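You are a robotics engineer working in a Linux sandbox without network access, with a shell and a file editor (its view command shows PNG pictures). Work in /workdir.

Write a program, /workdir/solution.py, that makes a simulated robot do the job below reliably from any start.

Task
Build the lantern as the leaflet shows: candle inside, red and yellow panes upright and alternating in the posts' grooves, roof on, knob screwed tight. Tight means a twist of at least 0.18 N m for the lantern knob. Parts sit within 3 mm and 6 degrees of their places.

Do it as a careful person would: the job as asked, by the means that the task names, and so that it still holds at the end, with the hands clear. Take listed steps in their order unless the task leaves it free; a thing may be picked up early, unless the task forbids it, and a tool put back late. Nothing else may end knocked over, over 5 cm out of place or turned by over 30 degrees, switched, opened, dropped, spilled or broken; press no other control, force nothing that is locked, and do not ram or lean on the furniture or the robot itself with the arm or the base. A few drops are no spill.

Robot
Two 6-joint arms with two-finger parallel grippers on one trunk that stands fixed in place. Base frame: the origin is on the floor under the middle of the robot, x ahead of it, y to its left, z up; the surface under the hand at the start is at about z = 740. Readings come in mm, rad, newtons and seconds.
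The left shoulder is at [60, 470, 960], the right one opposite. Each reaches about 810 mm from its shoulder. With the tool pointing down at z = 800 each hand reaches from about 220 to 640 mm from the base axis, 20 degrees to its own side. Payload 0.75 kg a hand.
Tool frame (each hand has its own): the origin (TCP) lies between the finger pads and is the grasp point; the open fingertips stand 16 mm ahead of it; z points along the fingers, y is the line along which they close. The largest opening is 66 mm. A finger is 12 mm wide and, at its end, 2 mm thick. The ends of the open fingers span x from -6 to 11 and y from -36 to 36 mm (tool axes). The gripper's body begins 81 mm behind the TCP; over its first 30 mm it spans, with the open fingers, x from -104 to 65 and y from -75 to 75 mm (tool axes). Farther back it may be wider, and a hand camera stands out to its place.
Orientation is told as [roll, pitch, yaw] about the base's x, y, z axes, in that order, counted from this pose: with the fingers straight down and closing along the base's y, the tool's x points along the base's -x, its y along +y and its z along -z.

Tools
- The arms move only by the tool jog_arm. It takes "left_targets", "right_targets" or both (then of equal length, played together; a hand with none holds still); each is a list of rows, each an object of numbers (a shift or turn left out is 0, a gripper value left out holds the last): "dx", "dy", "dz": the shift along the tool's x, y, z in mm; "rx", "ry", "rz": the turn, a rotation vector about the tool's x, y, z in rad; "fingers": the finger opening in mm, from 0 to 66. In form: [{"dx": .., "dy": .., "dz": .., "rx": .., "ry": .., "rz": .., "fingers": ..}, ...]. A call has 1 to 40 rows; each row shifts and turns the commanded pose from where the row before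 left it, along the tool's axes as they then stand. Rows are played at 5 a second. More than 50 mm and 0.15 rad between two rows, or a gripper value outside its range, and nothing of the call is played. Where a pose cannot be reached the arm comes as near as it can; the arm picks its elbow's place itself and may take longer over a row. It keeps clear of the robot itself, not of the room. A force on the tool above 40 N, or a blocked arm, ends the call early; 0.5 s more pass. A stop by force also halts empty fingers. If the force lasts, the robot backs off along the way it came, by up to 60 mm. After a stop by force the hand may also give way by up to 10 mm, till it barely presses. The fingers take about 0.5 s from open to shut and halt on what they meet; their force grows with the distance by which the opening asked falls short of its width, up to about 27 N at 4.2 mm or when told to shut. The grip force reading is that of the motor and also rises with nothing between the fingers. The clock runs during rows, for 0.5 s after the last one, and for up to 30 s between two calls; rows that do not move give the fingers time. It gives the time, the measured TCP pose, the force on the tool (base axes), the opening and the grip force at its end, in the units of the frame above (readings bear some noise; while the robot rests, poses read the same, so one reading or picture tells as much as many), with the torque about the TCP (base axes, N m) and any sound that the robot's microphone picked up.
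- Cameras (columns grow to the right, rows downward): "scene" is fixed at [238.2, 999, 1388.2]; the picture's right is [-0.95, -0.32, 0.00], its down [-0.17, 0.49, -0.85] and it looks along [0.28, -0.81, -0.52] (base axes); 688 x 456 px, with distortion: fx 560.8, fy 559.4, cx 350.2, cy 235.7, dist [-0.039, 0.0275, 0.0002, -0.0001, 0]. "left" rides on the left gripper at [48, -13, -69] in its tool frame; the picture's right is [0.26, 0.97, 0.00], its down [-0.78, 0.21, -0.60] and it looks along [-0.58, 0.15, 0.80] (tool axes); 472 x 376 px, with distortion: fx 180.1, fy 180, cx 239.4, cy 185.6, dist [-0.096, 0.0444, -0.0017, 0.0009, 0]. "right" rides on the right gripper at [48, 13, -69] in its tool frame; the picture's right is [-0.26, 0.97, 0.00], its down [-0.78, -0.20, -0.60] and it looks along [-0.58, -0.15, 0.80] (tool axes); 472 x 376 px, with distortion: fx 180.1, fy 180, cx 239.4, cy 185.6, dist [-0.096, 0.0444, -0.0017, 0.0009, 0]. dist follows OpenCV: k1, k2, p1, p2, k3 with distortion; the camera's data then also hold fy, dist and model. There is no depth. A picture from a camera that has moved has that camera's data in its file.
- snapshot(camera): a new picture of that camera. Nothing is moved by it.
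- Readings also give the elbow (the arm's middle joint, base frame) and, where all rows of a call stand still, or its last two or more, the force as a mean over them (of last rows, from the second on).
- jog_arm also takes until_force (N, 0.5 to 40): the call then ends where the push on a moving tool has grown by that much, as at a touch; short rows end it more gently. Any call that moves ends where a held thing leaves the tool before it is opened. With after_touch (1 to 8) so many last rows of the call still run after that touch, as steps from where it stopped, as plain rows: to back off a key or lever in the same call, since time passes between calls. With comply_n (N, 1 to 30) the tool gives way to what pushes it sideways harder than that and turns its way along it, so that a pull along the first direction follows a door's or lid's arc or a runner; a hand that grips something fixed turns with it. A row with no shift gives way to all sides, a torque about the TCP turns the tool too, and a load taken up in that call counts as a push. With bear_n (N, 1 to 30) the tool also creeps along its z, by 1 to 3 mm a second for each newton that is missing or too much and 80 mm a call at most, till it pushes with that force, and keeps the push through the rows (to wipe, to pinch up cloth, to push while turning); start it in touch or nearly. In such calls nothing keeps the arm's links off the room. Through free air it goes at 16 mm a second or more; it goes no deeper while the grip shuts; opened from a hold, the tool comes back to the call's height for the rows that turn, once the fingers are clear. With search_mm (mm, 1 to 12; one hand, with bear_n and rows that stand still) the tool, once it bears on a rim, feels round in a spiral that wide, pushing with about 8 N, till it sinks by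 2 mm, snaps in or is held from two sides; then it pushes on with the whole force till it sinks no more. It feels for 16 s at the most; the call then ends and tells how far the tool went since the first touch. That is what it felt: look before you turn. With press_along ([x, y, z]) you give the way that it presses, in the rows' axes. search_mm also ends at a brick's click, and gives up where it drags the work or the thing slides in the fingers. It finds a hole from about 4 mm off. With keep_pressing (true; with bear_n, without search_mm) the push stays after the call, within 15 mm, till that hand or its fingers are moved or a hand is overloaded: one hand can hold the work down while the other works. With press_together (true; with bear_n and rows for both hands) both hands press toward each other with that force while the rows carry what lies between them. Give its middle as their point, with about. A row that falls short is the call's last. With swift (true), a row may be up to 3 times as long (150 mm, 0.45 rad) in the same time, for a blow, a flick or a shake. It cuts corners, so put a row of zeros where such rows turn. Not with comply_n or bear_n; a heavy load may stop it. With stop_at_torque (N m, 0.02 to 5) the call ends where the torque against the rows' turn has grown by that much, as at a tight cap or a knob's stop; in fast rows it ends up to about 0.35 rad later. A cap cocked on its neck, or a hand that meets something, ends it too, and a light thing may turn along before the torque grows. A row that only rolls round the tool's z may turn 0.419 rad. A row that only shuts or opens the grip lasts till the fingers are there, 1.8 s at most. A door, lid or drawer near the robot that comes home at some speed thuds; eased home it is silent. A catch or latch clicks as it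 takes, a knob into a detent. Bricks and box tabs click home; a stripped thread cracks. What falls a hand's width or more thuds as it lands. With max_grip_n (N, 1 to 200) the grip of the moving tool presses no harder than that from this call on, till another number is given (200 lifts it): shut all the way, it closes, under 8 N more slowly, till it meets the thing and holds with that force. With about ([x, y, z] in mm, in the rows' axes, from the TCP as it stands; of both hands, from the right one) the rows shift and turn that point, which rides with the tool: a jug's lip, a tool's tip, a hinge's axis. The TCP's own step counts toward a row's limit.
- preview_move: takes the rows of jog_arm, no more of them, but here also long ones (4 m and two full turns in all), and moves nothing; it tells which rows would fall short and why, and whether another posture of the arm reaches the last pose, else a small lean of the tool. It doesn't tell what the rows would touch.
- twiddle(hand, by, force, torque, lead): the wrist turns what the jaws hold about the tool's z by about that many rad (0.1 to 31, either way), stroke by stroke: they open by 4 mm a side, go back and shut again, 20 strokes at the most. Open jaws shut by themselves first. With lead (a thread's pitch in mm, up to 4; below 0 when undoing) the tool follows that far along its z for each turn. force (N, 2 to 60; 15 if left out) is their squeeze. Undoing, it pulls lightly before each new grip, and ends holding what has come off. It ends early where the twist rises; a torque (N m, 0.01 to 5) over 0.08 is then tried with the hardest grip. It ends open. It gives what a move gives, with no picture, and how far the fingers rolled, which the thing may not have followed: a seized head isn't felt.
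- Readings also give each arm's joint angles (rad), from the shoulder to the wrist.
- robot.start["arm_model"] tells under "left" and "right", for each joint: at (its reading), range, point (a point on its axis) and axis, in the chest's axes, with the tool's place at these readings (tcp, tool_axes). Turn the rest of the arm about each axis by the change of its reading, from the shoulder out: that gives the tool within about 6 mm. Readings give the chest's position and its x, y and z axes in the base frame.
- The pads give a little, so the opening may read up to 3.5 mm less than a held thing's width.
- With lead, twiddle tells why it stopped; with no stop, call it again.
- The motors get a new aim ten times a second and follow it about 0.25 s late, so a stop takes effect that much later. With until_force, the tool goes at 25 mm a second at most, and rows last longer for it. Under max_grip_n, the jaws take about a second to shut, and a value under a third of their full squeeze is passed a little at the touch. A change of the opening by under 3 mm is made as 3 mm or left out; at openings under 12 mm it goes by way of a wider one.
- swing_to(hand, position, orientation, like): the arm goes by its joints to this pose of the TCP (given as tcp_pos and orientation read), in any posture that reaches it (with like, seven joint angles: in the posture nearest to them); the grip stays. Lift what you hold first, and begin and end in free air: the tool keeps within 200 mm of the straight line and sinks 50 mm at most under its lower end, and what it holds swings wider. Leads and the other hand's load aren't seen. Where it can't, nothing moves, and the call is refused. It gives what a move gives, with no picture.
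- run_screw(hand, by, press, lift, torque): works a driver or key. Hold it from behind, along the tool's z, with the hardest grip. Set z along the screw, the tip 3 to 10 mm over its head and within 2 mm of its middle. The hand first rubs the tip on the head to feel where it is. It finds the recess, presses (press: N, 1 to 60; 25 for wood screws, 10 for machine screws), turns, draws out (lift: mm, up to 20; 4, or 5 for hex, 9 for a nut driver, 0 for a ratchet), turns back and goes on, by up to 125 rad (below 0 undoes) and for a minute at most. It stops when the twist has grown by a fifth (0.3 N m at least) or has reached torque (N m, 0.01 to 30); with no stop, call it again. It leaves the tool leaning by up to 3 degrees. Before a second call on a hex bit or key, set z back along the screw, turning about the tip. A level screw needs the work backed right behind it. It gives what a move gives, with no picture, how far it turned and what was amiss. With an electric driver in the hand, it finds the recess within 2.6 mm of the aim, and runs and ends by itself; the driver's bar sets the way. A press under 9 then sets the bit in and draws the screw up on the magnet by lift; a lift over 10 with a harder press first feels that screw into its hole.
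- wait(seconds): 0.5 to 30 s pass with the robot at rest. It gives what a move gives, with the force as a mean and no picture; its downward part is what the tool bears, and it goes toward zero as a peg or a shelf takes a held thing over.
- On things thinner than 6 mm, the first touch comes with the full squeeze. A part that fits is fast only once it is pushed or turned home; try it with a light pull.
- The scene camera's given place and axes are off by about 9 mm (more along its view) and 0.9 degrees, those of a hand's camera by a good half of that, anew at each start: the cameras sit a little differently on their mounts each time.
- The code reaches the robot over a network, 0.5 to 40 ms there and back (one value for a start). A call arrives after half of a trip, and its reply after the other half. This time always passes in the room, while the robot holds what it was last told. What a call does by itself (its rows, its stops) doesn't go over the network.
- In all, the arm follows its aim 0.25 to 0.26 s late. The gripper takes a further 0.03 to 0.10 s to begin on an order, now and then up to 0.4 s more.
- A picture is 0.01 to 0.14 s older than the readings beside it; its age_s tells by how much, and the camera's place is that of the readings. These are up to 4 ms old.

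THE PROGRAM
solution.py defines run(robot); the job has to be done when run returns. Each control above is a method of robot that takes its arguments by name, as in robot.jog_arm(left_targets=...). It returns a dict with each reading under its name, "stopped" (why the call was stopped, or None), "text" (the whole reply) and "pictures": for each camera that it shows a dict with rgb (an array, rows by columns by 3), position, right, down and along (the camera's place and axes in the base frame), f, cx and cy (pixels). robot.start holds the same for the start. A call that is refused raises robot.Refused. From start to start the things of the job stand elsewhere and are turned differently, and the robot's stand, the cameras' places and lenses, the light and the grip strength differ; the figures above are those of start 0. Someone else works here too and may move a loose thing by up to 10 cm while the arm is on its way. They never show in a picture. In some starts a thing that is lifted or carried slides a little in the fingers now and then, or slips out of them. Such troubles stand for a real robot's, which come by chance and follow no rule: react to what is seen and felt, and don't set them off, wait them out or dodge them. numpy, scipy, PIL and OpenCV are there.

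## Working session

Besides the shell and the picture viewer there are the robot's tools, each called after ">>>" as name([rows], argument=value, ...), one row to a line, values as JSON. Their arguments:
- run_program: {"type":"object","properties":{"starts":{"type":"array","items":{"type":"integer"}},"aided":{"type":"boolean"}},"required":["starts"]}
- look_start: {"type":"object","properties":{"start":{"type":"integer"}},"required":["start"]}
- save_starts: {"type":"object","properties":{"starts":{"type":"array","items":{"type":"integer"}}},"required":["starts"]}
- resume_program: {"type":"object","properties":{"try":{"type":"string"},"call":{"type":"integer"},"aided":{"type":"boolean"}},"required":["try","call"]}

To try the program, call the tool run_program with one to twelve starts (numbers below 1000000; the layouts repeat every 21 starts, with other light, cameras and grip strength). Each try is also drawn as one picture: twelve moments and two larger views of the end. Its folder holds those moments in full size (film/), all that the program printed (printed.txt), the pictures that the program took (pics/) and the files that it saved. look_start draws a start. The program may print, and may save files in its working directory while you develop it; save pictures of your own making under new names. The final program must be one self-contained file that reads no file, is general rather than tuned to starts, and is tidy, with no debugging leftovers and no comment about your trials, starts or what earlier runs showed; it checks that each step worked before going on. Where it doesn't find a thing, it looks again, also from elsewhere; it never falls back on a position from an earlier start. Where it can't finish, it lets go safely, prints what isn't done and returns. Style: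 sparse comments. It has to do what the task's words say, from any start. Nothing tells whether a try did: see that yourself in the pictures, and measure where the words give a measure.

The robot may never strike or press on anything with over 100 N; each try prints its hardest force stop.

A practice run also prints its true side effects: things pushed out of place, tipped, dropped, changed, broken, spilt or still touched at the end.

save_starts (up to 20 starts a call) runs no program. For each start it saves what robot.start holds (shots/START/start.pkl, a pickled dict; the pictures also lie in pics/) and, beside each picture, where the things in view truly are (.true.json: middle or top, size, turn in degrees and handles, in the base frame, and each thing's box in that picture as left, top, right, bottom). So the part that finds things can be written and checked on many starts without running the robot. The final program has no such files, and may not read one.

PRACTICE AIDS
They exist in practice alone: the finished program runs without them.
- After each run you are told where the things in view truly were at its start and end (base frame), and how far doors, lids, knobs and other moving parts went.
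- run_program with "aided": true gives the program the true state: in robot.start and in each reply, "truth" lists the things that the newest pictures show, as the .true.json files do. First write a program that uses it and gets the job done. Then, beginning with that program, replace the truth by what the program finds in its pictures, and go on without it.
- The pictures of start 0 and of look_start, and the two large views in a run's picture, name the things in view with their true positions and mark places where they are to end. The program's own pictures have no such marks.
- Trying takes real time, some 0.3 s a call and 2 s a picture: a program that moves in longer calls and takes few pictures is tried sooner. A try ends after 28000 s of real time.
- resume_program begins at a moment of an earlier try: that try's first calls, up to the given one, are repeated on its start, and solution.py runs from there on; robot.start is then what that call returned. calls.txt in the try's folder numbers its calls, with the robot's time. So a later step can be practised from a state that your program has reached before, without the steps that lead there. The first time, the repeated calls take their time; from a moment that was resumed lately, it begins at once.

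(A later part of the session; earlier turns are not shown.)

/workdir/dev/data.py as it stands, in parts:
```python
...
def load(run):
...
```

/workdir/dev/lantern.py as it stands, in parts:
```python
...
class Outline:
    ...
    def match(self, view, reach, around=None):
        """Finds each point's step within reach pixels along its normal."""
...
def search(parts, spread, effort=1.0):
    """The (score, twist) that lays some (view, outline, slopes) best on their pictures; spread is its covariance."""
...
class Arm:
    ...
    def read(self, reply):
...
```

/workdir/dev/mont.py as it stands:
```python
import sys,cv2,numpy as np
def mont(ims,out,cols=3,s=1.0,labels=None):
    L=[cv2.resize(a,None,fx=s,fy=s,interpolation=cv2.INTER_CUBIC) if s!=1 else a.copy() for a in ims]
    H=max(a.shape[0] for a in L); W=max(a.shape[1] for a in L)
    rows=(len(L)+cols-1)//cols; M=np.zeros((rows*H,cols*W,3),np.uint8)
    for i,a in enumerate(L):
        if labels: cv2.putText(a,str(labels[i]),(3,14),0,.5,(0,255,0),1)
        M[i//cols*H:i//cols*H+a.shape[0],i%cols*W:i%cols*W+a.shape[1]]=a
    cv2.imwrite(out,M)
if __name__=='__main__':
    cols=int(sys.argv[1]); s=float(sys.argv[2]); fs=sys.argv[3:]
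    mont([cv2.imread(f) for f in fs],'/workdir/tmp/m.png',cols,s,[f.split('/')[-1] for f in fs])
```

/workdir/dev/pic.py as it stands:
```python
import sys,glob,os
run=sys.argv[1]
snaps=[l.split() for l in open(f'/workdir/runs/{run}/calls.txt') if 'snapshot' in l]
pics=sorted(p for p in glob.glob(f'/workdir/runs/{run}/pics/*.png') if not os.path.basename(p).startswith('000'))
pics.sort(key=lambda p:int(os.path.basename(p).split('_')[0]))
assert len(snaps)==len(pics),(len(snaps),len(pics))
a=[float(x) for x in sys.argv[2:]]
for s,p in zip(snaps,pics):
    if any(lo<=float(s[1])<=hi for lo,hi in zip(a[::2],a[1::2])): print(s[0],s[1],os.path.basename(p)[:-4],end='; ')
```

```bash
cd /workdir; grep -n -B10 -A18 "TROUBLE 45 " runs/072_start221/out.txt | cut -c1-190; echo ======; grep -n -B8 -A25 "TROUBLE 503" runs/072_start221/out.txt | cut -c1-190
```

```text
7-    watch base:0.97/116 roof:0.97/104 candle:0.96/51 knob:0.77/35 post r:0.97/109 pane r:1.00/125 []
8-STEP arrange call 35
9-site [439. 136.] cost 2.4 now inf []
10-fetch base 0.5 l-30 [439. 136. 740.]
11-    sight ['base'] 1.0 [0.68]
12-    sight ['base'] 5 [0.68]
13-    sight ['base'] 1.0 [0.71]
14-    sight ['base'] 5 [0.69]
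15-   shut n=43 t=129 err=[-0.5 -0.8  1.8] w=5.7
16-   STOP 45 jog_arm stopped in row 7 (left hand): the held thing left the tool; the commanded pose is now the measured one
17:  TROUBLE 45 the base is not where it was @arrange/shift/set_down/go/moved
18-    spot base 0.49@[511. 127.] 0.47@[512. 127.] 0.43@[512. 127.]
19-    spot base 0.60@[512. 128.] 0.58@[512. 128.]
20-    watch base:0.96/179 roof:0.95/143 candle:0.00/0 knob:0.78/36 post r:0.97/223 pane r:0.98/50 []
21-STEP arrange call 56
22-site [439. 136.] cost 2.3 now inf []
23-fetch base 0.5 l-30 [439. 136. 740.]
24-   shut n=65 t=181 err=[-0.8  0.4  1.5] w=5.5
25-    watch base:0.94/159 roof:0.95/120 candle:0.00/0 knob:0.78/36 post r:1.00/19 pane r:1.00/51 []
26-STEP arrange call 73
27-site [440. 134.] cost -4.3 now 1.7 []
28-    watch base:0.95/159 roof:0.95/120 candle:0.00/0 knob:0.78/36 post r:1.00/19 pane r:1.00/51 []
29-STEP mount_candle call 74
30-fetch candle 1.5 l-48 [440. 134. 769.]
31-   shut n=82 t=209 err=[-1.1 -0.7  1.4] w=30.9
32-   over [0. 0.] t=221 tip=[  0.2  -0.8 176.9] rot=[-0.3 -0.1 -0.1] Fz=1.7 inhand=[ 0.2 -0.6 -1.2 -0.6  0.2 -0.4] fit=0.92/125
33-   tried    t=222 tip=[  0.1  -0.4 161.6] rot=[ 0.5 -0.1  0.1] Fz=0.2
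34-   tried    t=224 tip=[ -0.3  -0.8 159.2] rot=[0.1 0.1 0. ] Fz=-0.3
35-   home     t=229 tip=[-1.1 -1.3  0.8] rot=[-0.   0.4  0.1] Fz=8.7
======
302-   tried    t=1032 tip=[-0.7 -0.4  9.2] rot=[-0.  -0.  -0.1] Fz=0.0
303-   home     t=1033 tip=[-0.2  0.4 -0. ] rot=[ 0.2 -0.2 -0.1] Fz=12.4
304-   seated roof [ 0.4 -0.4 -0.3] 0.94/309
305-    watch base:0.90/288 knob:0.76/34 post r:1.00/32 pane r:1.00/53 []
306-STEP mount_knob call 500
307-fetch knob 4.3 r-38 [ 409. -116.  754.]
308-    sight ['knob'] 1.0 [0.]
309-    sight ['knob'] 5 [0.]
310:  TROUBLE 503 the knob is not where it was @mount_knob/mount/shift/fetch/take/sight/sight
311-    spot knob 0.68@[ 663. -138.] 0.60@[ 663. -137.] 0.59@[ 663. -137.]
312-    spot knob 0.90@[ 661. -136.] 0.87@[ 661. -135.] 0.83@[ 660. -137.]
313-    watch base:0.93/333 knob:1.00/17 post r:1.00/45 pane r:0.98/50 []
314-STEP mount_knob call 510
315-fetch knob 11.4 r-120>l0 [439. 135. 934.]
316-   shut n=517 t=1125 err=[ 0.3 -0.4 -0.8] w=27.4
317-    sight ['knob'] 1.0 [0.69]
318-    sight ['knob'] 5 [0.64]
319-   shut n=532 t=1154 err=[-1.4  0.3  0.7] w=27.4
320-    pinned knob [0.87 0.87 0.87 0.85 0.85]
321-   over [0. 0.] t=1163 tip=[-2.5  0.9  7.9] rot=[0.  0.4 0.1] Fz=-0.3 inhand=[-0.2 -0.1  0.5  0.6 -0.5  0.7] fit=0.87/69
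322-   over [0. 0.] t=1165 tip=[-1.7  0.6 10.6] rot=[ 0.2  0.4 -0.2] Fz=2.2 inhand=[-0.3 -0.1  0.9  0.9 -0.8  1.3] fit=0.76/73
323-   over [0. 0.] t=1168 tip=[-0.6 -0.5 12. ] rot=[ 0.   0.4 -0.3] Fz=2.9 inhand=[-0.4 -0.1  1.1  1.  -0.9  1.7] fit=0.72/73
324-   tried    t=1169 tip=[-0.9  0.3  2.9] rot=[-0.   0.3 -0.2] Fz=7.3
325-   home     t=1171 tip=[-0.9  0.4  2.8] rot=[-0.  -0.  -0.1] Fz=8.6
326-   seated knob [0.9 0.6 0.3] 0.81/101
327-    watch base:0.87/231 post r:1.00/32 pane r:0.92/91 []
328-STEP tighten call 548
329-   knob h=7.7 friction=0.09 snug=False t=1191
330-   knob h=6.9 friction=0.03 snug=False t=1210
331-   knob h=6.3 friction=0.05 snug=False t=1229
332-   knob h=5.2 friction=0.08 snug=False t=1244
333-   knob h=4.2 friction=0.09 snug=False t=1260
334-   knob h=3.6 friction=0.06 snug=False t=1277
335-   knob h=2.8 friction=0.05 snug=False t=1295
```

```bash
cd /workdir; cat > dev/knobstat.py <<'E'
import glob,re,sys
for f in sorted(glob.glob('runs/0[5-9]*/out.txt')):
    if f.split('/')[1][:3]<sys.argv[1]: continue
    L=open(f).read().split('\n')
    i=[k for k,l in enumerate(L) if l.startswith('STEP mount_knob')]
    if not i: continue
    s=[]
    for l in L[i[0]:]:
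        if l.startswith('STEP tighten'): s.append('T'); break
        m=re.match(r'\s+(over|tried|home)\b.*tip=\[(.*?)\].*Fz=(\S+)',l)
        if m:
            v=[float(x) for x in m[2].split()]
            s.append(f'{m[1][0]}({v[0]:.0f},{v[1]:.0f},{v[2]:.0f}|{float(m[3]):.0f})')
        elif 'TROUBLE' in l: s.append('!'+l.split('@')[-1].split('/')[-2])
        elif 'seated knob' in l: s.append('S'+re.search(r'\[.*?\]',l)[0].replace('  ',' '))
    print(f.split('/')[1].replace('_start',':'),' '.join(s)[:260])
E
python3 dev/knobstat.py 055
```

```text
055:112 o(1,-1,13|3) o(-0,0,11|3) t(-0,-0,1|8) h(-0,-0,1|12) S[-1.6 -0.2 2.4] T
055:36 o(1,-1,12|2) o(1,-1,12|2) o(-0,-1,12|3) t(-1,0,3|4) h(-1,0,3|9) S[-0.5 0.6 1.4] T
055:64 o(0,0,11|3) t(-0,-0,1|5) h(-0,-0,1|10) S[-1.7 -0.7 3.3] T
055:65 o(0,-0,12|3) t(-1,0,2|6) h(-0,0,1|10) S[-0.3 -0.2 1.2] T
055:66 o(2,0,14|1) o(0,-1,13|3) t(0,-0,2|7) h(0,-0,2|9) S[-0.7 0.2 2.2] T
055:73 o(-1,0,12|1) t(0,-0,2|8) h(-0,0,2|8) S[-0.7 -0.5 2.6] T
056:74 o(1,2,17|4) o(-1,-0,12|3) t(-0,-1,2|6) h(-0,-0,2|14) S[-0.9 -0.7 2. ] T
056:77 o(-2,-0,12|2) o(-0,0,13|3) t(-0,-1,2|6) h(-0,-0,1|12) S[-1.5 0.5 5.4] T
056:78 o(0,-1,11|2) t(-0,0,2|10) h(0,0,2|12) S[-0.3 0.4 2.3] T
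056:79 o(1,-0,14|1) t(0,1,1|5) h(1,1,1|13) S[-1.4 -0.4 2.8] T
056:80 o(1,-2,14|1) o(-0,-1,9|2) t(0,-0,2|10) h(0,-0,2|13) S[-0.8 -0.3 2. ] T
056:81 o(-1,0,12|0) t(-1,1,2|10) h(-1,1,1|11) S[-1.4 -0.3 2.1] T
058:100 o(-0,1,11|2) t(-1,0,2|8) h(-1,-0,2|11) S[-1.2 -0.2 1.8] T
058:101 o(-1,1,10|3) t(-1,0,2|11) h(-1,-0,2|8) S[-0.7 0.1 1. ] T
058:113 o(-1,-0,9|2) o(-1,0,12|3) t(-1,0,2|7) h(-1,1,1|13) S[-0.3 -0.6 2.2] T
058:92 !sight o(-0,-0,11|2) t(-0,-1,2|11) h(-0,-1,2|13) S[-1. -0.7 2.1] T
058:98 o(-1,-1,12|2) o(0,-0,12|2) t(0,-0,2|10) h(0,0,2|13) S[-0.7 -0.  3.1] T
058:99 o(-0,-0,10|3) t(0,1,2|10) h(0,1,2|12) S[-1.1 -0.1 2.6] T
061:104 o(-0,0,13|2) t(-1,-0,2|8) h(-1,-0,2|8) S[-0.6 -0.1 1.5] T
061:105 !sight o(0,-1,11|3) t(0,-1,-0|1) h(1,-0,-2|10) S[-0.6 -0.7 2.3] T
061:111 o(1,1,9|1) t(0,0,1|-3) h(0,0,0|8) S[-0.7 0.1 2.7] T
061:115 !go o(1,-1,12|2) o(-0,-0,12|3) t(0,0,1|4) h(0,0,2|13) S[-0.7 -0.8 2.8] T
061:133 o(0,-2,12|2) o(-0,-0,11|3) t(-1,-1,2|10) h(-1,-1,2|8) S[-1. -1.1 2.1] T
061:156 o(1,-1,11|3) o(1,-1,13|3) t(0,0,2|5) h(-0,0,1|8) S[-1.5 0.4 2. ] T
062:107 o(-1,0,13|2) t(-0,-1,2|4) h(0,-1,2|5) S[-1.6 -1.  3.6] T
062:108 o(0,-2,12|2) o(-0,-1,11|1) t(-0,-1,2|10) h(-0,-1,2|11) S[-0. -0.3 1.1] T
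062:117 o(1,-1,13|2) t(-1,0,1|10) h(-0,-0,1|6) S[-1.2 0.2 1.3] T
062:132 o(1,3,12|2) o(1,1,14|3) o(1,1,12|2) o(0,1,11|2) t(-0,-0,5|1) t(-0,0,3|4) h(-0,0,2|14) S[-1. -0.1 2. ] T
062:136 o(0,-1,10|3) !sinks T
062:139 o(0,-1,14|2) t(-1,0,4|0) t(-0,-1,2|6) h(-0,-1,2|5) S[-1.3 -0.5 2.7] T
064:200 S[-7. -1. -0.8] T
064:201 !go o(-0,-0,7|-2) t(-0,-0,2|3) h(0,-0,2|10) S[-0.8 -0.2 1.9] T
064:202 !move o(-0,-1,8|2) t(-1,0,2|2) h(-1,0,2|9) S[-1.9 -0.4 3. ] T
064:203 !sight !sight !hunt !hunt !hunt !hunt !hunt !hunt !hunt !hunt !hunt !hunt !hunt !hunt
064:204 S[-7.7 -0.9 1.5] T
064:205 o(0,-1,12|2) !sinks T
065:203 !sight o(-1,2,10|-0) o(1,-0,13|4) t(0,-0,4|10) o(-0,1,12|1) o(0,1,12|3) t(-0,-0,2|6) h(0,-0,1|12) S[-3.2 -0.7 3.9]
066:204 o(1,-1,13|2) o(0,0,14|2) t(-0,0,2|5) h(0,0,2|10) S[-1.3 0.1 2.7]Traceback (most recent call last):
  File "/workdir/dev/knobstat.py", line 14, in <module>
    elif 'TROUBLE' in l: s.append('!'+l.split('@')[-1].split('/')[-2])
                                      ~~~~~~~~~~~~~~~~~~~~~~~~~~~^^^^
IndexError: list index out of range
```

```bash
cd /workdir; sed -i "s/split('\/')\[-2\])/split('\/')[-2:][0])/" dev/knobstat.py; python3 dev/knobstat.py 070; python3 dev/pic.py 072_start222 1040 1075
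```

```text
071:209 o(2,0,12|1) o(1,-1,12|2) o(0,0,14|3) t(0,0,2|0) h(0,0,3|11) S[0.1 0.3 0.9] T
071:212 o(0,-1,12|4) t(1,2,7|8) o(0,0,13|1) t(-1,0,1|6) h(-1,-0,0|10) S[-1.3 -0.4 2.4] T
071:213 !sight !watch o(-1,1,12|-0) o(-1,1,11|3) t(-0,1,3|11) h(-0,0,3|15) h(-0,0,3|16) S[-0.5 -0.1 2.2] T
071:214 o(-2,1,8|1) o(0,0,12|2) t(-0,-0,2|11) h(-0,-0,2|14) S[-0.7 0.2 2.1] T
071:216 o(1,-1,10|1) o(1,-1,12|2) t(-0,0,1|9) h(-0,0,1|3) S[-1.1 -0.5 2.4] T
072:217 o(1,-1,12|3) t(-0,-0,3|8) h(0,-0,2|12) S[-1. -0.7 1.6] T
072:218 o(1,3,10|2) o(0,1,11|4) o(0,1,12|2) o(-0,1,12|3) t(0,-1,-0|2) h(0,-1,-0|7) S[-0.7 -0.3 1.8] T
072:219 o(1,-0,12|3) t(1,-0,1|6) h(1,-0,1|12) S[0.2 0.3 2. ] T
072:220 o(1,1,12|0) t(2,0,7|10) o(1,0,15|1) t(0,-0,2|8) h(-0,-0,1|12) S[-2.2 -0.8 3.1] T
072:221 !sight o(-2,1,8|-0) o(-2,1,11|2) o(-1,-0,12|3) t(-1,0,3|7) h(-1,0,3|9) S[0.9 0.6 0.3] T
072:222 o(0,0,12|3) t(-6,2,2|6) !move T
488 1041.0 521_left; 489 1041.7 522_left; 496 1052.5 529_left; 497 1053.2 530_scene; 498 1053.2 531_left; 504 1062.6 537_left; 506 1069.3 539_scene; 
```

```bash
cd /workdir; P=runs/072_start222/pics; python3 dev/mont.py 2 1.4 $P/522_left.png $P/529_left.png $P/531_left.png $P/537_left.png; sed -n 486,504p runs/072_start222/calls.txt | cut -c1-150
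```

```text
486 1034.1 s jog_arm
487 1041.0 s jog_arm
488 1041.0 s snapshot
489 1041.7 s snapshot
490 1043.5 s jog_arm
491 1045.4 s jog_arm
492 1047.6 s jog_arm
493 1049.7 s jog_arm
494 1051.6 s jog_arm
495 1052.4 s jog_arm
496 1052.5 s snapshot
497 1053.2 s snapshot
498 1053.2 s snapshot
499 1056.3 s jog_arm
500 1057.8 s wait
501 1059.2 s jog_arm
502 1060.9 s jog_arm
503 1062.5 s jog_arm
504 1062.6 s snapshot
```

View /workdir/tmp/m.png

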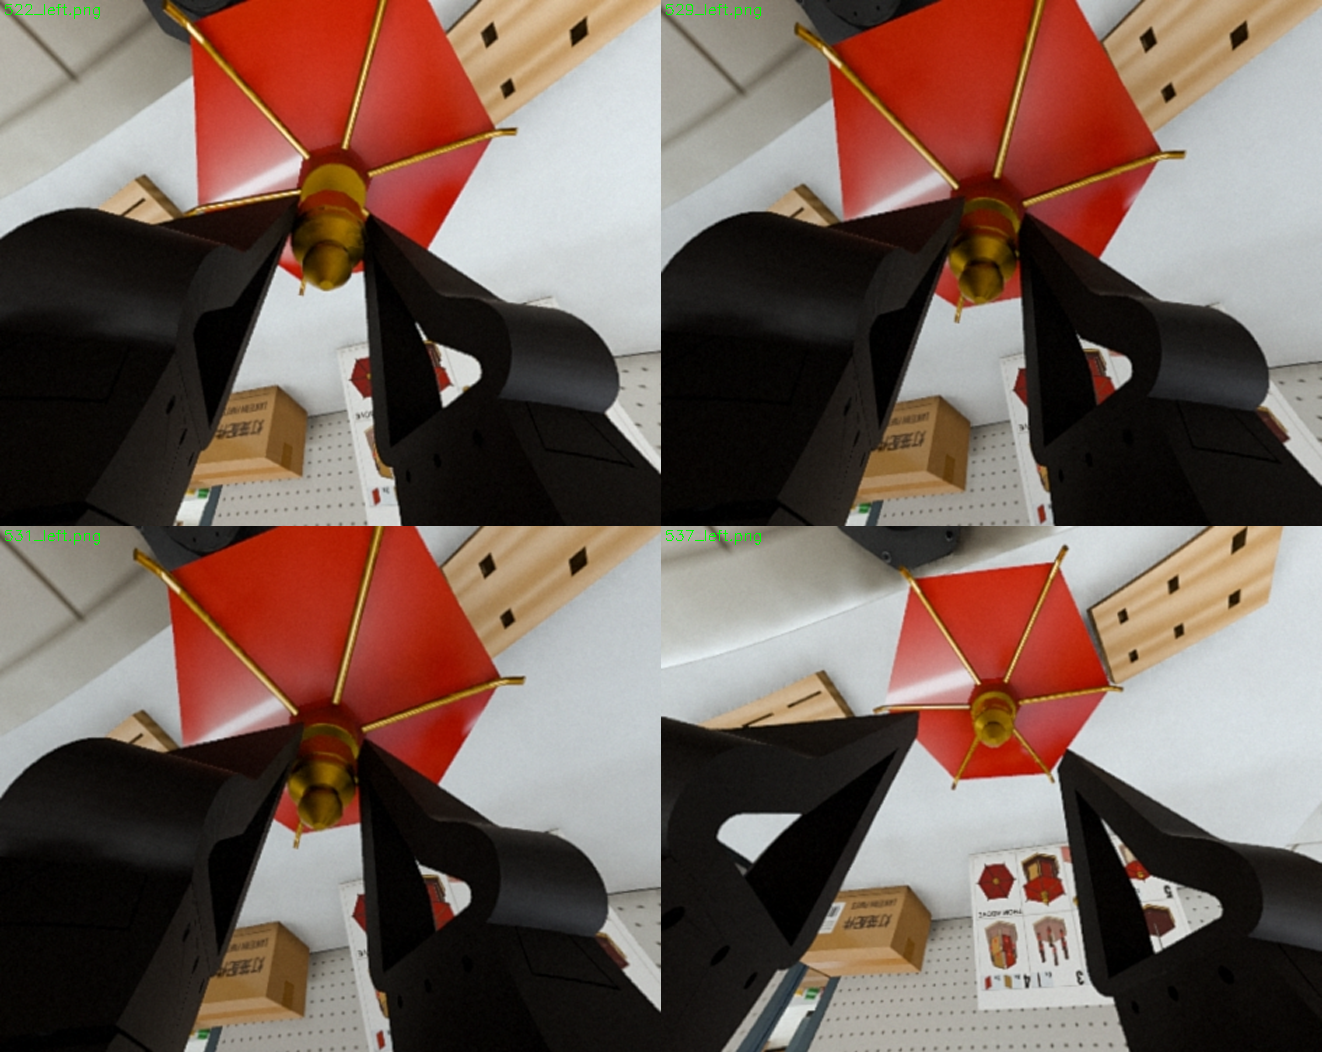

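```bash
cd /workdir; sed -n 1,60p dev/dbg.py; cat > dev/wig.py <<'E'
import pickle,sys,numpy as np
run,a,b=sys.argv[1],int(sys.argv[2]),int(sys.argv[3])
log=pickle.load(open(f'/workdir/runs/{run}/log.pkl','rb'))
print(run,len(log))
for k,e in enumerate(log):
    if a<=k<=b:
        name,args,r=e[:3]
        if name=='snapshot': print(k,'snap',args); continue
        rows=args.get('left_targets',[{}])
        tot={c:round(sum(x.get(c,0) for x in rows),2) for c in ('dx','dy','dz','rz')}
        print(k,name,list(tot.values()),[x['fingers'] for x in rows if 'fingers' in x],r.get('time'),r.get('left_tcp_pos'),r.get('left_wrist_force'),r.get('left_moment'),r.get('left_grip_width'),r.get('left_grip_force'),(r.get('stopped') or '')[:60])
E
python3 dev/wig.py 072_start222 487 503; grep -n "TROUBLE" runs/062_start136/out.txt runs/064_start205/out.txt
```

```text
import pickle, time, os
import lantern as LN
from lantern import *
np.set_printoptions(precision=2,suppress=True,linewidth=200)
def draw(view,s=2,tint=True):
    im=cv2.resize(view.rgb[...,::-1],None,fx=s,fy=s,interpolation=cv2.INTER_CUBIC)
    if tint:
        m=cv2.resize((~view.free).astype('uint8'),None,fx=s,fy=s); im[cv2.morphologyEx(m,cv2.MORPH_GRADIENT,np.ones((2,2)))>0]=(255,120,0)
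    for b,E in getattr(view,'outlines',{}).items():
        uv=getattr(E,'final',E.uv); miss=np.abs(((uv-E.found)*E.normal).sum(1))
        for u,w,m in zip(uv,E.weight,miss):
            x,y=np.round((u+.5)*s-.5).astype(int); im[max(y,0):y+(2 if s>2 else 1),max(x,0):x+(2 if s>2 else 1)]=(0,255,0) if w>0 and m<1 else (255,0,255)
    return im
class Rec:
    """records all calls"""
    def __init__(s,robot): s.robot=robot; s.log=[('start',{},robot.start)]; s.start=robot.start; s.Refused=robot.Refused; s.truth=robot.start.get('truth'); s.n=0
    def __getattr__(s,n):
        def f(**k):
            r=getattr(s.robot,n)(**k); s.n+=1; s.log.append((n,k,{**r,'pictures':{c:{x:y for x,y in p.items() if x!='rgb'} for c,p in (r.get('pictures') or {}).items()}}))
            if r.get('truth'): s.truth=r['truth']
            if r.get('stopped'): print('   STOP',s.n,n,r['stopped'][:150])
            elif 'out of reach' in r.get('text',''): print('   REACH',s.n,r['text'].splitlines()[-1][:150])
            return r
        return f
    def save(s): pickle.dump(s.log,open('log.pkl','wb'))
    def true(s,name): return [(t['centre'],t['yaw'],t['tilt']) for t in s.truth if name in t['name']]
def hook(rec,quiet=False):
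    os.makedirs('ov',exist_ok=True); ab=LN.absorb
    def absorb(belief,view,camera,bodies,backdrop):
        bodies=list(bodies); ab(belief,view,camera,bodies,backdrop)
        for b,E in view.outlines.items(): E.final=view.project(apply(b.pose(),E.X))
        if not bodies or 'finger' in bodies[0].name: return
        cv2.imwrite(f'ov/{rec.n:04d}_{camera.name}.jpg',draw(view,3),[1,88])
        if not quiet: print(f'  [{rec.n} {camera.name}]',' '.join(f"{b.name.replace(' ','')}:{b.fit:.2f}/{b.points}" for b in bodies if b.points))
    LN.absorb=absorb
def from_truth(c,T,s=10):
    def one(n): return [t for t in T if n in t['name']]
    sg=[s,s,0,0,0,s/100]
    for b,n in ((c.base,'base'),(c.roof,'roof'),(c.candle,'candle')):
        t=one(n)[0]; b.put(None,flat(*t['centre'][:2],np.radians(t['yaw'])),sg if n!='candle' else [s,s,0,0,0,0])
    t=one('knob')[0]; c.knob.put(None,flat(*t['centre'][:2],np.radians(t['yaw']),754)@turn(ry(np.pi/2))@lift(-20),[0,s,s,.2,0,0])
    ts=one('post'); c.post_rack.put(None,flat(*np.mean([t['centre'][:2] for t in ts],0),np.radians(ts[0]['yaw'])),sg)
    for k,p in enumerate(c.posts): p.put(c.post_rack,tf((25*(1-2*(k//3)),55*(k%3-1),22.)),[.2,.2,0,.005,.005,.02])
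    ts=one('pane'); c.pane_rack.put(None,flat(*np.mean([t['centre'][:2] for t in ts],0),np.radians(ts[0]['yaw']))@tf((0,2.8,0)),sg)
    for k,p in enumerate(c.panes): p.put(c.pane_rack,tf((93*(k%3-1),32*(2*(k//3)-1),8.),rx(.052)),[.4,.3,0,.01,.002,.005])
    for k,p in enumerate(c.panes): p.shape=PANES[RED if k%2 else YELLOW]
    X=np.vstack([apply(b.pose(),b.shape.corners) for b in c.bodies])[:,:2]; c.span=np.array([X.min(0),X.max(0)])
def _named():
    D={n:getattr(LN,n) for n in ('BASE','ROOF','CANDLE','KNOB','POST_RACK','PANE_RACK','POST')}
    D.update({f'pane{k}':v for k,v in enumerate(PANES.values())}); D.update({f'tip{k}':v for k,v in FINGERTIPS.items()})
    for n in dir(LN):
        if n.endswith('_HANDLING'): D.update({f'{n}{k}':h for k,h in enumerate(getattr(LN,n).holds)})
    return D
def dump(c,path,extra=None):
    ids={id(v):k for k,v in _named().items()}; ids[id(c.robot)]='robot'
    class P(pickle.Pickler):
        def persistent_id(s,o): return 'rgb' if isinstance(o,np.ndarray) and o.ndim==3 and o.shape[0]>300 else ids.get(id(o))
    with open(path,'wb') as f: P(f).dump((c,extra))
def undump(path,robot=None):
    D=_named(); D['robot']=robot; D['rgb']=None
072_start222 608
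487 jog_arm [-39.65, 152.27, -194.12, 1.09] [] 1041.0 [459.2, 187.9, 977.8] [10.2, -8.2, 1.3] [-0.03, -0.03, 0.12] 27.7 20.3 
488 snap {'camera': 'left'}
489 snap {'camera': 'left'}
490 jog_arm [-2.17, 1.59, 27.85, 0.01] [] 1043.5 [462.4, 188.2, 963.4] [2.6, -1.8, 3.1] [0.09, 0.0, 0.1] 27.7 20.1 
491 jog_arm [0.06, -2.19, 11.5, -0.0] [] 1045.4 [462.2, 188.3, 957.6] [3.2, -1.7, 12.7] [0.15, 0.19, -0.09] 27.7 19.9 
492 jog_arm [0, 0, 0, -1.5] [] 1047.6 [455.6, 183.2, 952.1] [-8.0, 1.8, 4.4] [0.13, 0.03, -0.12] 25.7 20.1 
493 jog_arm [0, 0, 0, 1.5] [] 1049.7 [459.1, 192.8, 953.3] [-7.5, 6.4, 5.8] [0.16, -0.04, 0.12] 25.5 20.1 
494 jog_arm [-2.88, -2.98, -41.25, 0.01] [] 1051.6 [459.5, 190.7, 970.0] [-2.4, 2.4, -14.3] [0.1, 0.17, 0.03] 24.0 20.1 
495 jog_arm [0.41, 2.44, -0.05, -0.0] [] 1052.4 [459.8, 190.5, 970.0] [-2.0, 1.6, -12.7] [0.13, 0.17, 0.11] 24.0 20.0 
496 snap {'camera': 'left'}
497 snap {'camera': 'scene'}
498 snap {'camera': 'left'}
499 jog_arm [3.22, -9.01, 33.72, 0.04] [] 1056.3 [454.8, 191.3, 958.5] [-13.9, 11.5, 1.4] [-0.07, -0.19, 0.11] 23.5 19.9 
500 wait [0, 0, 0, 0] [] 1057.8 [454.5, 191.0, 958.4] [-12.9, 10.7, 1.8] [-0.04, -0.16, 0.11] 23.5 20.1 
501 jog_arm [0.0, 0.0, 0.0, 0.0] [37.5] 1059.2 [454.2, 186.6, 955.1] [-9.6, 6.6, -2.9] [0.05, -0.02, 0.09] 37.4 0.0 
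502 jog_arm [-1.25, 1.36, -42.64, -0.01] [] 1060.9 [459.9, 182.9, 997.7] [-11.5, 8.0, -3.9] [-0.02, -0.1, 0.07] 37.4 0.0 
503 jog_arm [26.12, -7.18, -45.26, -0.22] [60.0] 1062.5 [440.4, 191.9, 1037.7] [11.2, -7.9, 4.8] [0.08, 0.03, -0.09] 59.4 0.2 
runs/062_start136/out.txt:189:  TROUBLE 331 the pane 1 is not where it was @mount_pane/fit/insert
runs/062_start136/out.txt:263:  TROUBLE 452 the pane 4 is not where it was @mount_pane/fit/insert
runs/062_start136/out.txt:323:  TROUBLE 565 the knob is not where it was @mount_knob/mount/fit/insert/push_home/<genexpr>/sinks/moved
runs/064_start205/out.txt:199:  TROUBLE 366 the pane 1 is not where it was @mount_pane/fit/insert
runs/064_start205/out.txt:267:  TROUBLE 492 the knob is not where it was @mount_knob/mount/fit/insert/push_home/<genexpr>/sinks/moved
```

```bash
cd /workdir; python3 dev/wig.py 062_start136 560 568; ls runs/064_start205 runs/063_start205;  python3 dev/wig.py 064_start205 487 495; cat > dev/wig2.py <<'E'
import pickle,glob,subprocess
for f in sorted(glob.glob('/workdir/runs/0[4-9]*/log.pkl')):
    log=pickle.load(open(f,'rb'))
    ks=[k for k,e in enumerate(log) if e[0]=='jog_arm' and all(set(x)=={'rz'} for x in e[1].get('left_targets',[{}])) and abs(abs(sum(x['rz'] for x in e[1]['left_targets']))-1.5)<1e-6]
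    if ks: print(f.split('/')[-2],ks)
E
python3 dev/wig2.py
```

```text
062_start136 683
560 jog_arm [0, 0, 0, 0] [] 1138.4 [406.2, 122.8, 1021.6] [-2.7, 1.8, -0.4] [0.07, -0.02, -0.03] 27.6 32.6 
561 jog_arm [-2.05, 166.18, -29.02, 0.42] [] 1141.8 [473.4, 259.3, 980.9] [-9.9, 4.4, -0.6] [-0.1, -0.03, -0.04] 27.6 33.4 
562 snap {'camera': 'left'}
563 jog_arm [6.24, -0.9, 20.17, 0.02] [] 1144.0 [471.8, 258.8, 964.2] [2.3, -2.8, 2.6] [0.08, 0.05, 0.07] 27.6 32.6 
564 jog_arm [0.93, 0.08, 9.92, 0.01] [] 1145.7 [472.1, 260.2, 960.5] [1.4, -1.1, 11.2] [0.15, 0.32, 0.03] 27.6 33.3 
565 jog_arm [0, 0, 0, -1.5] [] 1148.4 [462.4, 241.9, 956.8] [1.6, -0.8, 0.3] [0.01, 0.15, 0.04] 0.0 24.7 stopped in row 8 (left hand): the held thing left the tool; 
566 wait [0, 0, 0, 0] [] 1150.0 [462.4, 241.8, 956.8] [1.3, -0.8, 0.6] [0.02, 0.12, 0.02] 0.0 24.8 
567 swing_to [0, 0, 0, 0] [] 1150.7 [462.4, 241.8, 956.8] [-1.6, 0.9, -1.4] [-0.09, -0.09, 0.01] 0.0 24.9 
568 jog_arm [0.0, 0.0, 0.0, 0.0] [14.0] 1152.0 [462.2, 242.0, 956.7] [-5.6, 2.6, -1.6] [-0.07, -0.09, -0.01] 14.0 0.0 
runs/063_start205:
calls.txt
film
film.png
pics
printed.txt
solution.py

runs/064_start205:
calls.txt
ck
film
film.png
lantern.py
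log.pkl
out.txt
ov
pics
printed.txt
solution.py
064_start205 610
487 jog_arm [0, 0, 0, 0] [] 997.9 [458.7, 19.1, 1033.6] [-5.1, 2.8, 0.0] [0.07, -0.03, 0.08] 27.6 33.6 
488 jog_arm [96.87, 180.58, -56.44, 0.36] [] 1001.7 [462.7, 221.0, 982.8] [-2.8, 1.4, -0.2] [-0.08, -0.02, -0.01] 27.6 33.7 
489 snap {'camera': 'left'}
490 jog_arm [4.55, -2.2, 28.73, -0.0] [] 1003.6 [463.2, 222.0, 969.0] [1.7, -1.0, 2.3] [0.04, 0.01, -0.03] 27.6 32.4 
491 jog_arm [0.67, -0.76, 6.75, 0.0] [] 1005.6 [462.4, 222.8, 961.1] [4.9, -3.8, 8.5] [0.1, 0.11, -0.05] 27.6 32.6 
492 jog_arm [0, 0, 0, -1.5] [] 1007.8 [450.4, 207.8, 959.6] [0.6, -2.8, 1.9] [-0.01, 0.08, 0.11] 0.0 25.7 stopped in row 7 (left hand): the held thing left the tool; 
493 wait [0, 0, 0, 0] [] 1009.3 [450.6, 207.9, 959.6] [1.5, -3.2, 2.5] [-0.01, 0.17, -0.05] 0.0 25.6 
494 swing_to [0, 0, 0, 0] [] 1010.0 [450.7, 207.8, 959.6] [0.1, -0.6, 2.0] [0.03, 0.13, -0.02] 0.0 25.9 
495 jog_arm [0.0, 0.0, 0.0, 0.0] [14.0] 1011.4 [450.0, 207.7, 959.7] [-6.6, 4.3, -1.6] [-0.03, -0.07, 0.05] 14.0 0.1 
043_start46 [556, 557]
043_start63 [500, 501]
048_start135 [490, 491]
048_start97 [464, 465]
051_start62 [574, 575]
051_start91 [487, 488]
053_start38 [478, 479]
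053_start41 [574, 575]
058_start113 [513, 514]
061_start111 [691, 692]
061_start156 [523, 524]
062_start132 [494, 495]
062_start136 [565]
062_start139 [500, 501]
064_start205 [492]
065_start203 [78, 79, 89, 90]
071_start209 [534, 535]
071_start212 [498, 499, 507, 508]
072_start218 [511, 512]
072_start219 [545, 546]
072_start220 [515, 516]
072_start222 [492, 493]
```

```bash
cd /workdir; cat > dev/wig2.py <<'E'
import pickle,glob,numpy as np
np.set_printoptions(precision=1,suppress=True)
for f in sorted(glob.glob('/workdir/runs/0[2-9]*/log.pkl')):
    try: log=pickle.load(open(f,'rb'))
    except Exception: continue
    ks=[k for k,e in enumerate(log) if e[0]=='jog_arm' and all(set(x)=={'rz'} for x in e[1].get('left_targets',[{}])) and abs(abs(sum(x['rz'] for x in e[1]['left_targets']))-1.5)<1e-6]
    for k in ks:
        if k-1 in ks: continue
        p0=np.array(log[k-1][2]['left_tcp_pos']); s=f"{f.split('/')[-2].replace('_start',':'):8s} z{p0[2]:.0f} F{log[k-1][2]['left_wrist_force'][2]:.0f} g{log[k-1][2]['left_grip_force']:.0f}"
        for j in range(k,k+4):
            if j>=len(log) or log[j][0]!='jog_arm': break
            r=log[j][2]; rows=log[j][1].get('left_targets',[{}])
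            s+=f" | rz{sum(x.get('rz',0) for x in rows):+.1f} dz{sum(x.get('dz',0) for x in rows):+.0f} {(np.array(r['left_tcp_pos'])-p0).round().astype(int)} Fz{r['left_wrist_force'][2]:.0f} M{r['left_moment'][2]:+.2f} w{r['left_grip_width']}"
            if j==k+2: break
        print(s)
E
python3 dev/wig2.py
```

```text
024:19   z968 F17 g30 | rz+1.5 dz+0 [-5  5 -1] Fz9 M+0.39 w27.4 | rz-1.5 dz+0 [ 0 -3 -3] Fz6 M-0.15 w27.4 | rz-0.0 dz-21 [6 9 6] Fz1 M-0.08 w27.4
024:19   z966 F18 g30 | rz+1.5 dz+0 [1 1 0] Fz17 M+0.07 w27.4 | rz-1.5 dz+0 [0 1 0] Fz12 M-0.08 w27.4 | rz-0.0 dz-24 [-2  0  7] Fz-0 M-0.04 w27.4
024:19   z965 F19 g30 | rz+1.5 dz+0 [ 2  0 -4] Fz16 M+0.19 w27.7 | rz-1.5 dz+0 [  4   7 -10] Fz8 M-0.14 w27.4 | rz-0.0 dz-29 [-1  0  9] Fz-0 M-0.07 w27.4
024:19   z960 F17 g30 | rz+1.5 dz+0 [-1  1  0] Fz15 M+0.06 w27.4 | rz-1.5 dz+0 [0 0 0] Fz17 M-0.12 w27.4 | rz-0.0 dz-28 [ 1  1 14] Fz0 M-0.08 w27.4
024:19   z954 F15 g30 | rz+1.5 dz+0 [-7 -5 -7] Fz9 M+0.09 w24.1 | rz-1.5 dz+0 [-4 -5 -9] Fz5 M-0.15 w24.1 | rz-0.0 dz+4 [ -4  -5 -10] Fz13 M-0.14 w24.1
028:13   z958 F12 g33 | rz+1.5 dz+0 [-1  1 -5] Fz1 M+0.13 w27.3 | rz-1.5 dz+0 [ 0  1 -4] Fz6 M-0.09 w27.3 | rz+0.0 dz+3 [ 0  1 -5] Fz12 M+0.02 w27.3
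032:35   z961 F13 g23 | rz+1.5 dz+0 [ 3 -7  0] Fz13 M+0.11 w27.9 | rz-1.5 dz+0 [0 0 0] Fz10 M-0.05 w27.9 | rz-0.0 dz-40 [ 0 -1 23] Fz-0 M-0.03 w27.9
032:37   z960 F7 g33 | rz-1.5 dz+0 [-1  1 -1] Fz5 M-0.10 w27.8 | rz+1.5 dz+0 [-1  0 -1] Fz5 M+0.10 w27.8 | rz+0.0 dz+16 [-1  0 -6] Fz9 M-0.04 w27.5
032:39   z959 F13 g33 | rz+1.5 dz+0 [-1  0 -5] Fz6 M+0.12 w27.3 | rz-1.5 dz+0 [ 0  0 -5] Fz9 M-0.13 w27.3 | rz+0.0 dz+4 [ 0  0 -5] Fz11 M-0.09 w27.3
033:32   z954 F12 g23 | rz+1.5 dz+0 [-2  0 -5] Fz4 M+0.12 w28.0 | rz-1.5 dz+0 [-1  0 -5] Fz3 M-0.08 w28.0 | rz+0.0 dz+3 [ 0  0 -4] Fz7 M-0.06 w28.0
033:51   z962 F9 g20 | rz-1.5 dz+0 [-2  2 -4] Fz8 M-0.06 w27.7 | rz+1.5 dz+0 [-1  0 -5] Fz6 M+0.09 w27.7 | rz+0.0 dz+4 [-1  0 -5] Fz9 M+0.06 w27.7
037:40   z959 F3 g33 | rz+1.5 dz+0 [1 0 0] Fz4 M+0.69 w27.5 | rz-1.5 dz+0 [ 0  0 -2] Fz1 M-0.07 w27.5 | rz-0.0 dz+12 [ 0  0 -5] Fz6 M-0.11 w27.5
037:48   z959 F18 g33 | rz+1.5 dz+0 [ 4 -5  0] Fz15 M+0.13 w27.4 | rz-1.5 dz+0 [1 0 0] Fz16 M-0.10 w27.4 | rz-0.0 dz-48 [-2 -1 20] Fz-4 M+0.05 w27.4
037:48   z955 F17 g33 | rz+1.5 dz+0 [-1 -4 -4] Fz15 M+0.08 w27.4 | rz-1.5 dz+0 [ 0 -1 -4] Fz14 M-0.09 w27.4 | rz-0.0 dz+4 [ 0 -1 -4] Fz18 M+0.01 w27.4
043:46   z957 F5 g33 | rz+1.5 dz+0 [-1  1 -3] Fz0 M+0.08 w27.8 | rz-1.5 dz+0 [-1  1 -3] Fz-2 M-0.08 w27.8 | rz-0.0 dz+18 [ 0  1 -5] Fz12 M-0.12 w27.8
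043:63   z960 F7 g33 | rz-1.5 dz+0 [ 3  4 -6] Fz3 M-0.53 w27.6 | rz+1.5 dz+0 [ 3 -2 -6] Fz-1 M+0.16 w27.5 | rz+0.0 dz-13 [ 2 -3 -6] Fz0 M+0.08 w27.5
048:135  z959 F13 g32 | rz+1.5 dz+0 [-2  0 -6] Fz6 M+0.13 w27.5 | rz-1.5 dz+0 [-2  0 -6] Fz6 M-0.12 w27.5 | rz-0.0 dz+4 [-2  0 -6] Fz12 M-0.13 w27.5
048:97   z956 F2 g33 | rz+1.5 dz+0 [0 0 0] Fz1 M+0.08 w27.5 | rz-1.5 dz+0 [-11   0   1] Fz-4 M+0.01 w0.0
051:62   z957 F3 g22 | rz-1.5 dz+0 [ 0  1 -4] Fz-2 M-0.26 w27.8 | rz+1.5 dz+0 [-1  0 -4] Fz-5 M+0.09 w27.6 | rz+0.0 dz+13 [ 0  0 -5] Fz1 M+0.06 w27.6
051:91   z960 F13 g33 | rz+1.5 dz+0 [-6 -4  0] Fz13 M+0.13 w27.7 | rz-1.5 dz+0 [0 0 0] Fz10 M-0.08 w27.7 | rz-0.0 dz-35 [-3  4 15] Fz-4 M-0.06 w27.7
053:38   z961 F11 g31 | rz+1.5 dz+0 [-1  0 -5] Fz4 M+0.11 w27.9 | rz-1.5 dz+0 [ 0  0 -5] Fz5 M-0.12 w27.9 | rz+0.0 dz+4 [ 0  0 -5] Fz6 M-0.10 w27.9
053:41   z960 F11 g22 | rz-1.5 dz+0 [0 2 0] Fz10 M-0.14 w27.6 | rz+1.5 dz+0 [-3  1 -6] Fz0 M+0.11 w27.6 | rz-0.0 dz+9 [-3  1 -7] Fz11 M+0.14 w27.6
058:113  z962 F13 g32 | rz-1.5 dz+0 [-1  0 -4] Fz7 M-0.11 w27.5 | rz+1.5 dz+0 [-1  0 -4] Fz7 M+0.12 w27.5 | rz+0.0 dz+4 [-1  0 -4] Fz13 M+0.11 w27.5
061:111  z956 F1 g24 | rz-1.5 dz+0 [ 0  0 -3] Fz-4 M-0.05 w27.9 | rz+1.5 dz+0 [ 0  0 -3] Fz-3 M+0.13 w27.9 | rz+0.0 dz+20 [ 0  0 -4] Fz8 M+0.13 w27.9
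061:156  z960 F13 g22 | rz+1.5 dz+0 [-2  1 -5] Fz6 M+0.10 w27.5 | rz-1.5 dz+0 [-2  1 -5] Fz5 M-0.10 w27.5 | rz-0.0 dz+3 [-2  1 -6] Fz8 M+0.00 w27.5
062:132  z960 F7 g31 | rz-1.5 dz+0 [-1  0 -3] Fz-3 M-0.10 w27.6 | rz+1.5 dz+0 [-1 -1 -3] Fz1 M+0.11 w27.6 | rz+0.0 dz+13 [-1 -1 -5] Fz4 M+0.12 w27.6
062:136  z960 F11 g33 | rz-1.5 dz+0 [-10 -18  -4] Fz0 M+0.04 w0.0
062:139  z959 F4 g26 | rz+1.5 dz+0 [ 2  1 -2] Fz-0 M+0.11 w27.5 | rz-1.5 dz+0 [ 0  1 -2] Fz0 M-0.11 w27.5 | rz+0.0 dz+19 [ 0  0 -4] Fz6 M-0.07 w27.5
064:205  z961 F8 g33 | rz-1.5 dz+0 [-12 -15  -2] Fz2 M+0.11 w0.0
065:203  z961 F13 g29 | rz+1.5 dz+0 [-2 -5 -2] Fz15 M+0.14 w27.5 | rz-1.5 dz+0 [-2 -2 -4] Fz10 M-0.11 w27.5 | rz-0.0 dz-36 [-1  0 16] Fz-5 M-0.08 w27.5
065:203  z960 F14 g29 | rz+1.5 dz+0 [-1 -4 -5] Fz10 M+0.15 w27.5 | rz-1.5 dz+0 [ 0 -1 -6] Fz6 M-0.27 w27.9 | rz-0.0 dz+4 [ 0 -1 -6] Fz12 M-0.14 w27.9
071:209  z955 F9 g22 | rz-1.5 dz+0 [ 0  2 -5] Fz0 M-0.31 w27.8 | rz+1.5 dz+0 [ 0  0 -5] Fz0 M+0.13 w27.8 | rz+0.0 dz+10 [ 0  0 -5] Fz11 M+0.11 w27.8
071:212  z961 F12 g33 | rz+1.5 dz+0 [-2  0  0] Fz12 M+0.09 w27.4 | rz-1.5 dz+0 [3 2 0] Fz8 M-0.12 w27.4 | rz-0.0 dz-42 [ 0  2 18] Fz-5 M-0.12 w27.4
071:212  z959 F14 g33 | rz+1.5 dz+0 [-1  0 -6] Fz6 M+0.17 w27.5 | rz-1.5 dz+0 [-1  0 -6] Fz6 M-0.16 w27.4 | rz-0.0 dz+4 [-1  0 -6] Fz10 M-0.11 w27.4
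072:218  z962 F16 g32 | rz-1.5 dz+0 [-1  1 -8] Fz5 M-0.45 w27.7 | rz+1.5 dz+0 [ 0 -1 -8] Fz2 M+0.09 w27.7 | rz+0.0 dz+3 [ 0 -1 -8] Fz7 M+0.10 w27.7
072:219  z958 F14 g33 | rz+1.5 dz+0 [-3 -2 -5] Fz7 M+0.15 w27.5 | rz-1.5 dz+0 [-1  0 -5] Fz6 M-0.09 w27.5 | rz-0.0 dz+4 [-1  0 -5] Fz12 M-0.08 w27.5
072:220  z963 F13 g33 | rz-1.5 dz+0 [4 3 0] Fz10 M-0.12 w27.4 | rz+1.5 dz+0 [0 0 0] Fz10 M+0.12 w27.4 | rz+0.0 dz-43 [-1  0 20] Fz0 M+0.08 w27.4
072:222  z958 F13 g20 | rz-1.5 dz+0 [-7 -5 -6] Fz4 M-0.12 w25.7 | rz+1.5 dz+0 [-3  4 -4] Fz6 M+0.12 w25.5 | rz+0.0 dz-41 [-3  2 12] Fz-14 M+0.03 w24.0
```

```bash
cd /workdir; grep -n -A16 "fetch knob" runs/037_start40/out.txt | tail -30 | cut -c1-170; cat > dev/wig3.py <<'E'
import pickle,glob,numpy as np
for f in sorted(glob.glob('/workdir/runs/0[5-9]*/log.pkl')):
    log=pickle.load(open(f,'rb'))
    ks=[k for k,e in enumerate(log) if e[0]=='jog_arm' and all(set(x)=={'rz'} for x in e[1].get('left_targets',[{}])) and abs(abs(sum(x['rz'] for x in e[1]['left_targets']))-1.5)<1e-6]
    if ks: print(-log[ks[0]-1][2]['left_joint angles'][6],end=' ')
E
python3 dev/wig3.py; grep -n "def yaw_of" -A3 src/a_geom.py; grep -n "def between" -A5 src/a_geom.py; cat dev/resume.py
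```

```text
202:fetch knob 8.6 r110>l0 [464. 171. 934.]
203-   shut n=390 t=818 err=[-0.5 -0.5  0.7] w=27.5
204-    sight ['knob'] 1.0 [0.5]
205-    sight ['knob'] 5 [0.55]
206-   shut n=400 t=845 err=[-0.7 -0.5  1.4] w=27.5
207-   over (0, 0) t=854 tip=[-0.8 -1.2 12. ] rot=[-0.2  0.4  0. ] Fz=1.8 inhand=[ 0.5 -0.2  0.3  0.5  0.9 -0.4] fit=0.87/71
208-   over (0, 0) t=856 tip=[ 0.3  0.3 10.1] rot=[0.1 0.3 0.1] Fz=2.5 inhand=[ 0.3 -0.1  0.5  0.8  0.9 -0.3] fit=0.85/69
209-   tried    t=862 tip=[-0.4 -0.   5.2] rot=[-0.2 -0.7 -0.9] Fz=1.2
210-   tried    t=864 tip=[-0.4 -0.3  2. ] rot=[-0.1 -0.4 -0.4] Fz=5.5
211-   home     t=865 tip=[-0.2 -0.6  2. ] rot=[-0.  -0.5 -0.5] Fz=5.7
212-   seated knob [-1.3 -0.2  2.8] 0.79/98
213-    watch base:0.75/180 post r:0.95/82 pane r:1.00/61 []
214-STEP tighten call 416
215-   knob h=8.0 friction=0.12 snug=False t=891
216-   knob h=7.1 friction=0.11 snug=False t=910
217-   knob h=6.1 friction=0.09 snug=False t=927
218-   knob h=4.8 friction=0.07 snug=False t=943
0.084 -0.155 -0.038 0.04 0.038 0.059 -0.068 0.079 0.086 -0.0 0.031 -0.101 0.012 -0.031 0.07 -0.054 0.063 0.086 88:def yaw_of(T):
89-    return np.arctan2(T[1, 0], T[0, 0])
90-
91-
98:def between(A, B, t):
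99-    d = twist(A, B) * t
100-    return tf(A[:3, 3] + d[:3], mat(d[3:]) @ A[:3, :3])
101-
102-
103-def norm(v):
import os; os.environ['OMP_NUM_THREADS']=os.environ['OPENBLAS_NUM_THREADS']='1'
import sys,shutil; sys.path.insert(0,'/workdir/dev')
from dbg import *
CKS={203:'064_start203/ck/r487.pkl',204:'064_start204/ck/c485.pkl'}
def run(robot):
    CK=CKS[int(os.getcwd().split('start')[-1].split('_')[0])]
    rec=Rec(robot); hook(rec,True); dumps(rec); out=sys.stdout; sys.stdout=open('out.txt','w',buffering=1); Arm.laden=False
    c=undump('/workdir/runs/'+CK,rec)[0]; un=Job.undone; ins=Job.insert; done=[]
    rec.start=pickle.load(open('/workdir/runs/'+CK.split('/')[0]+'/log.pkl','rb'))[0][2]; c.overview=View(rec.start['pictures']['scene'])
    def insert(c,*a): ins(c,*a); done.append(1)
    Job.insert=insert
    Job.undone=lambda s: un(s) if not done and rec.n<200 else []
    try:
        if '/r' in CK:
            with suppress(Trouble): c.recover()
        c.build()
    except Exception as e:
        import traceback; print('EXC',traceback.format_exc())
    finally: rec.save(); sys.stdout=out
```

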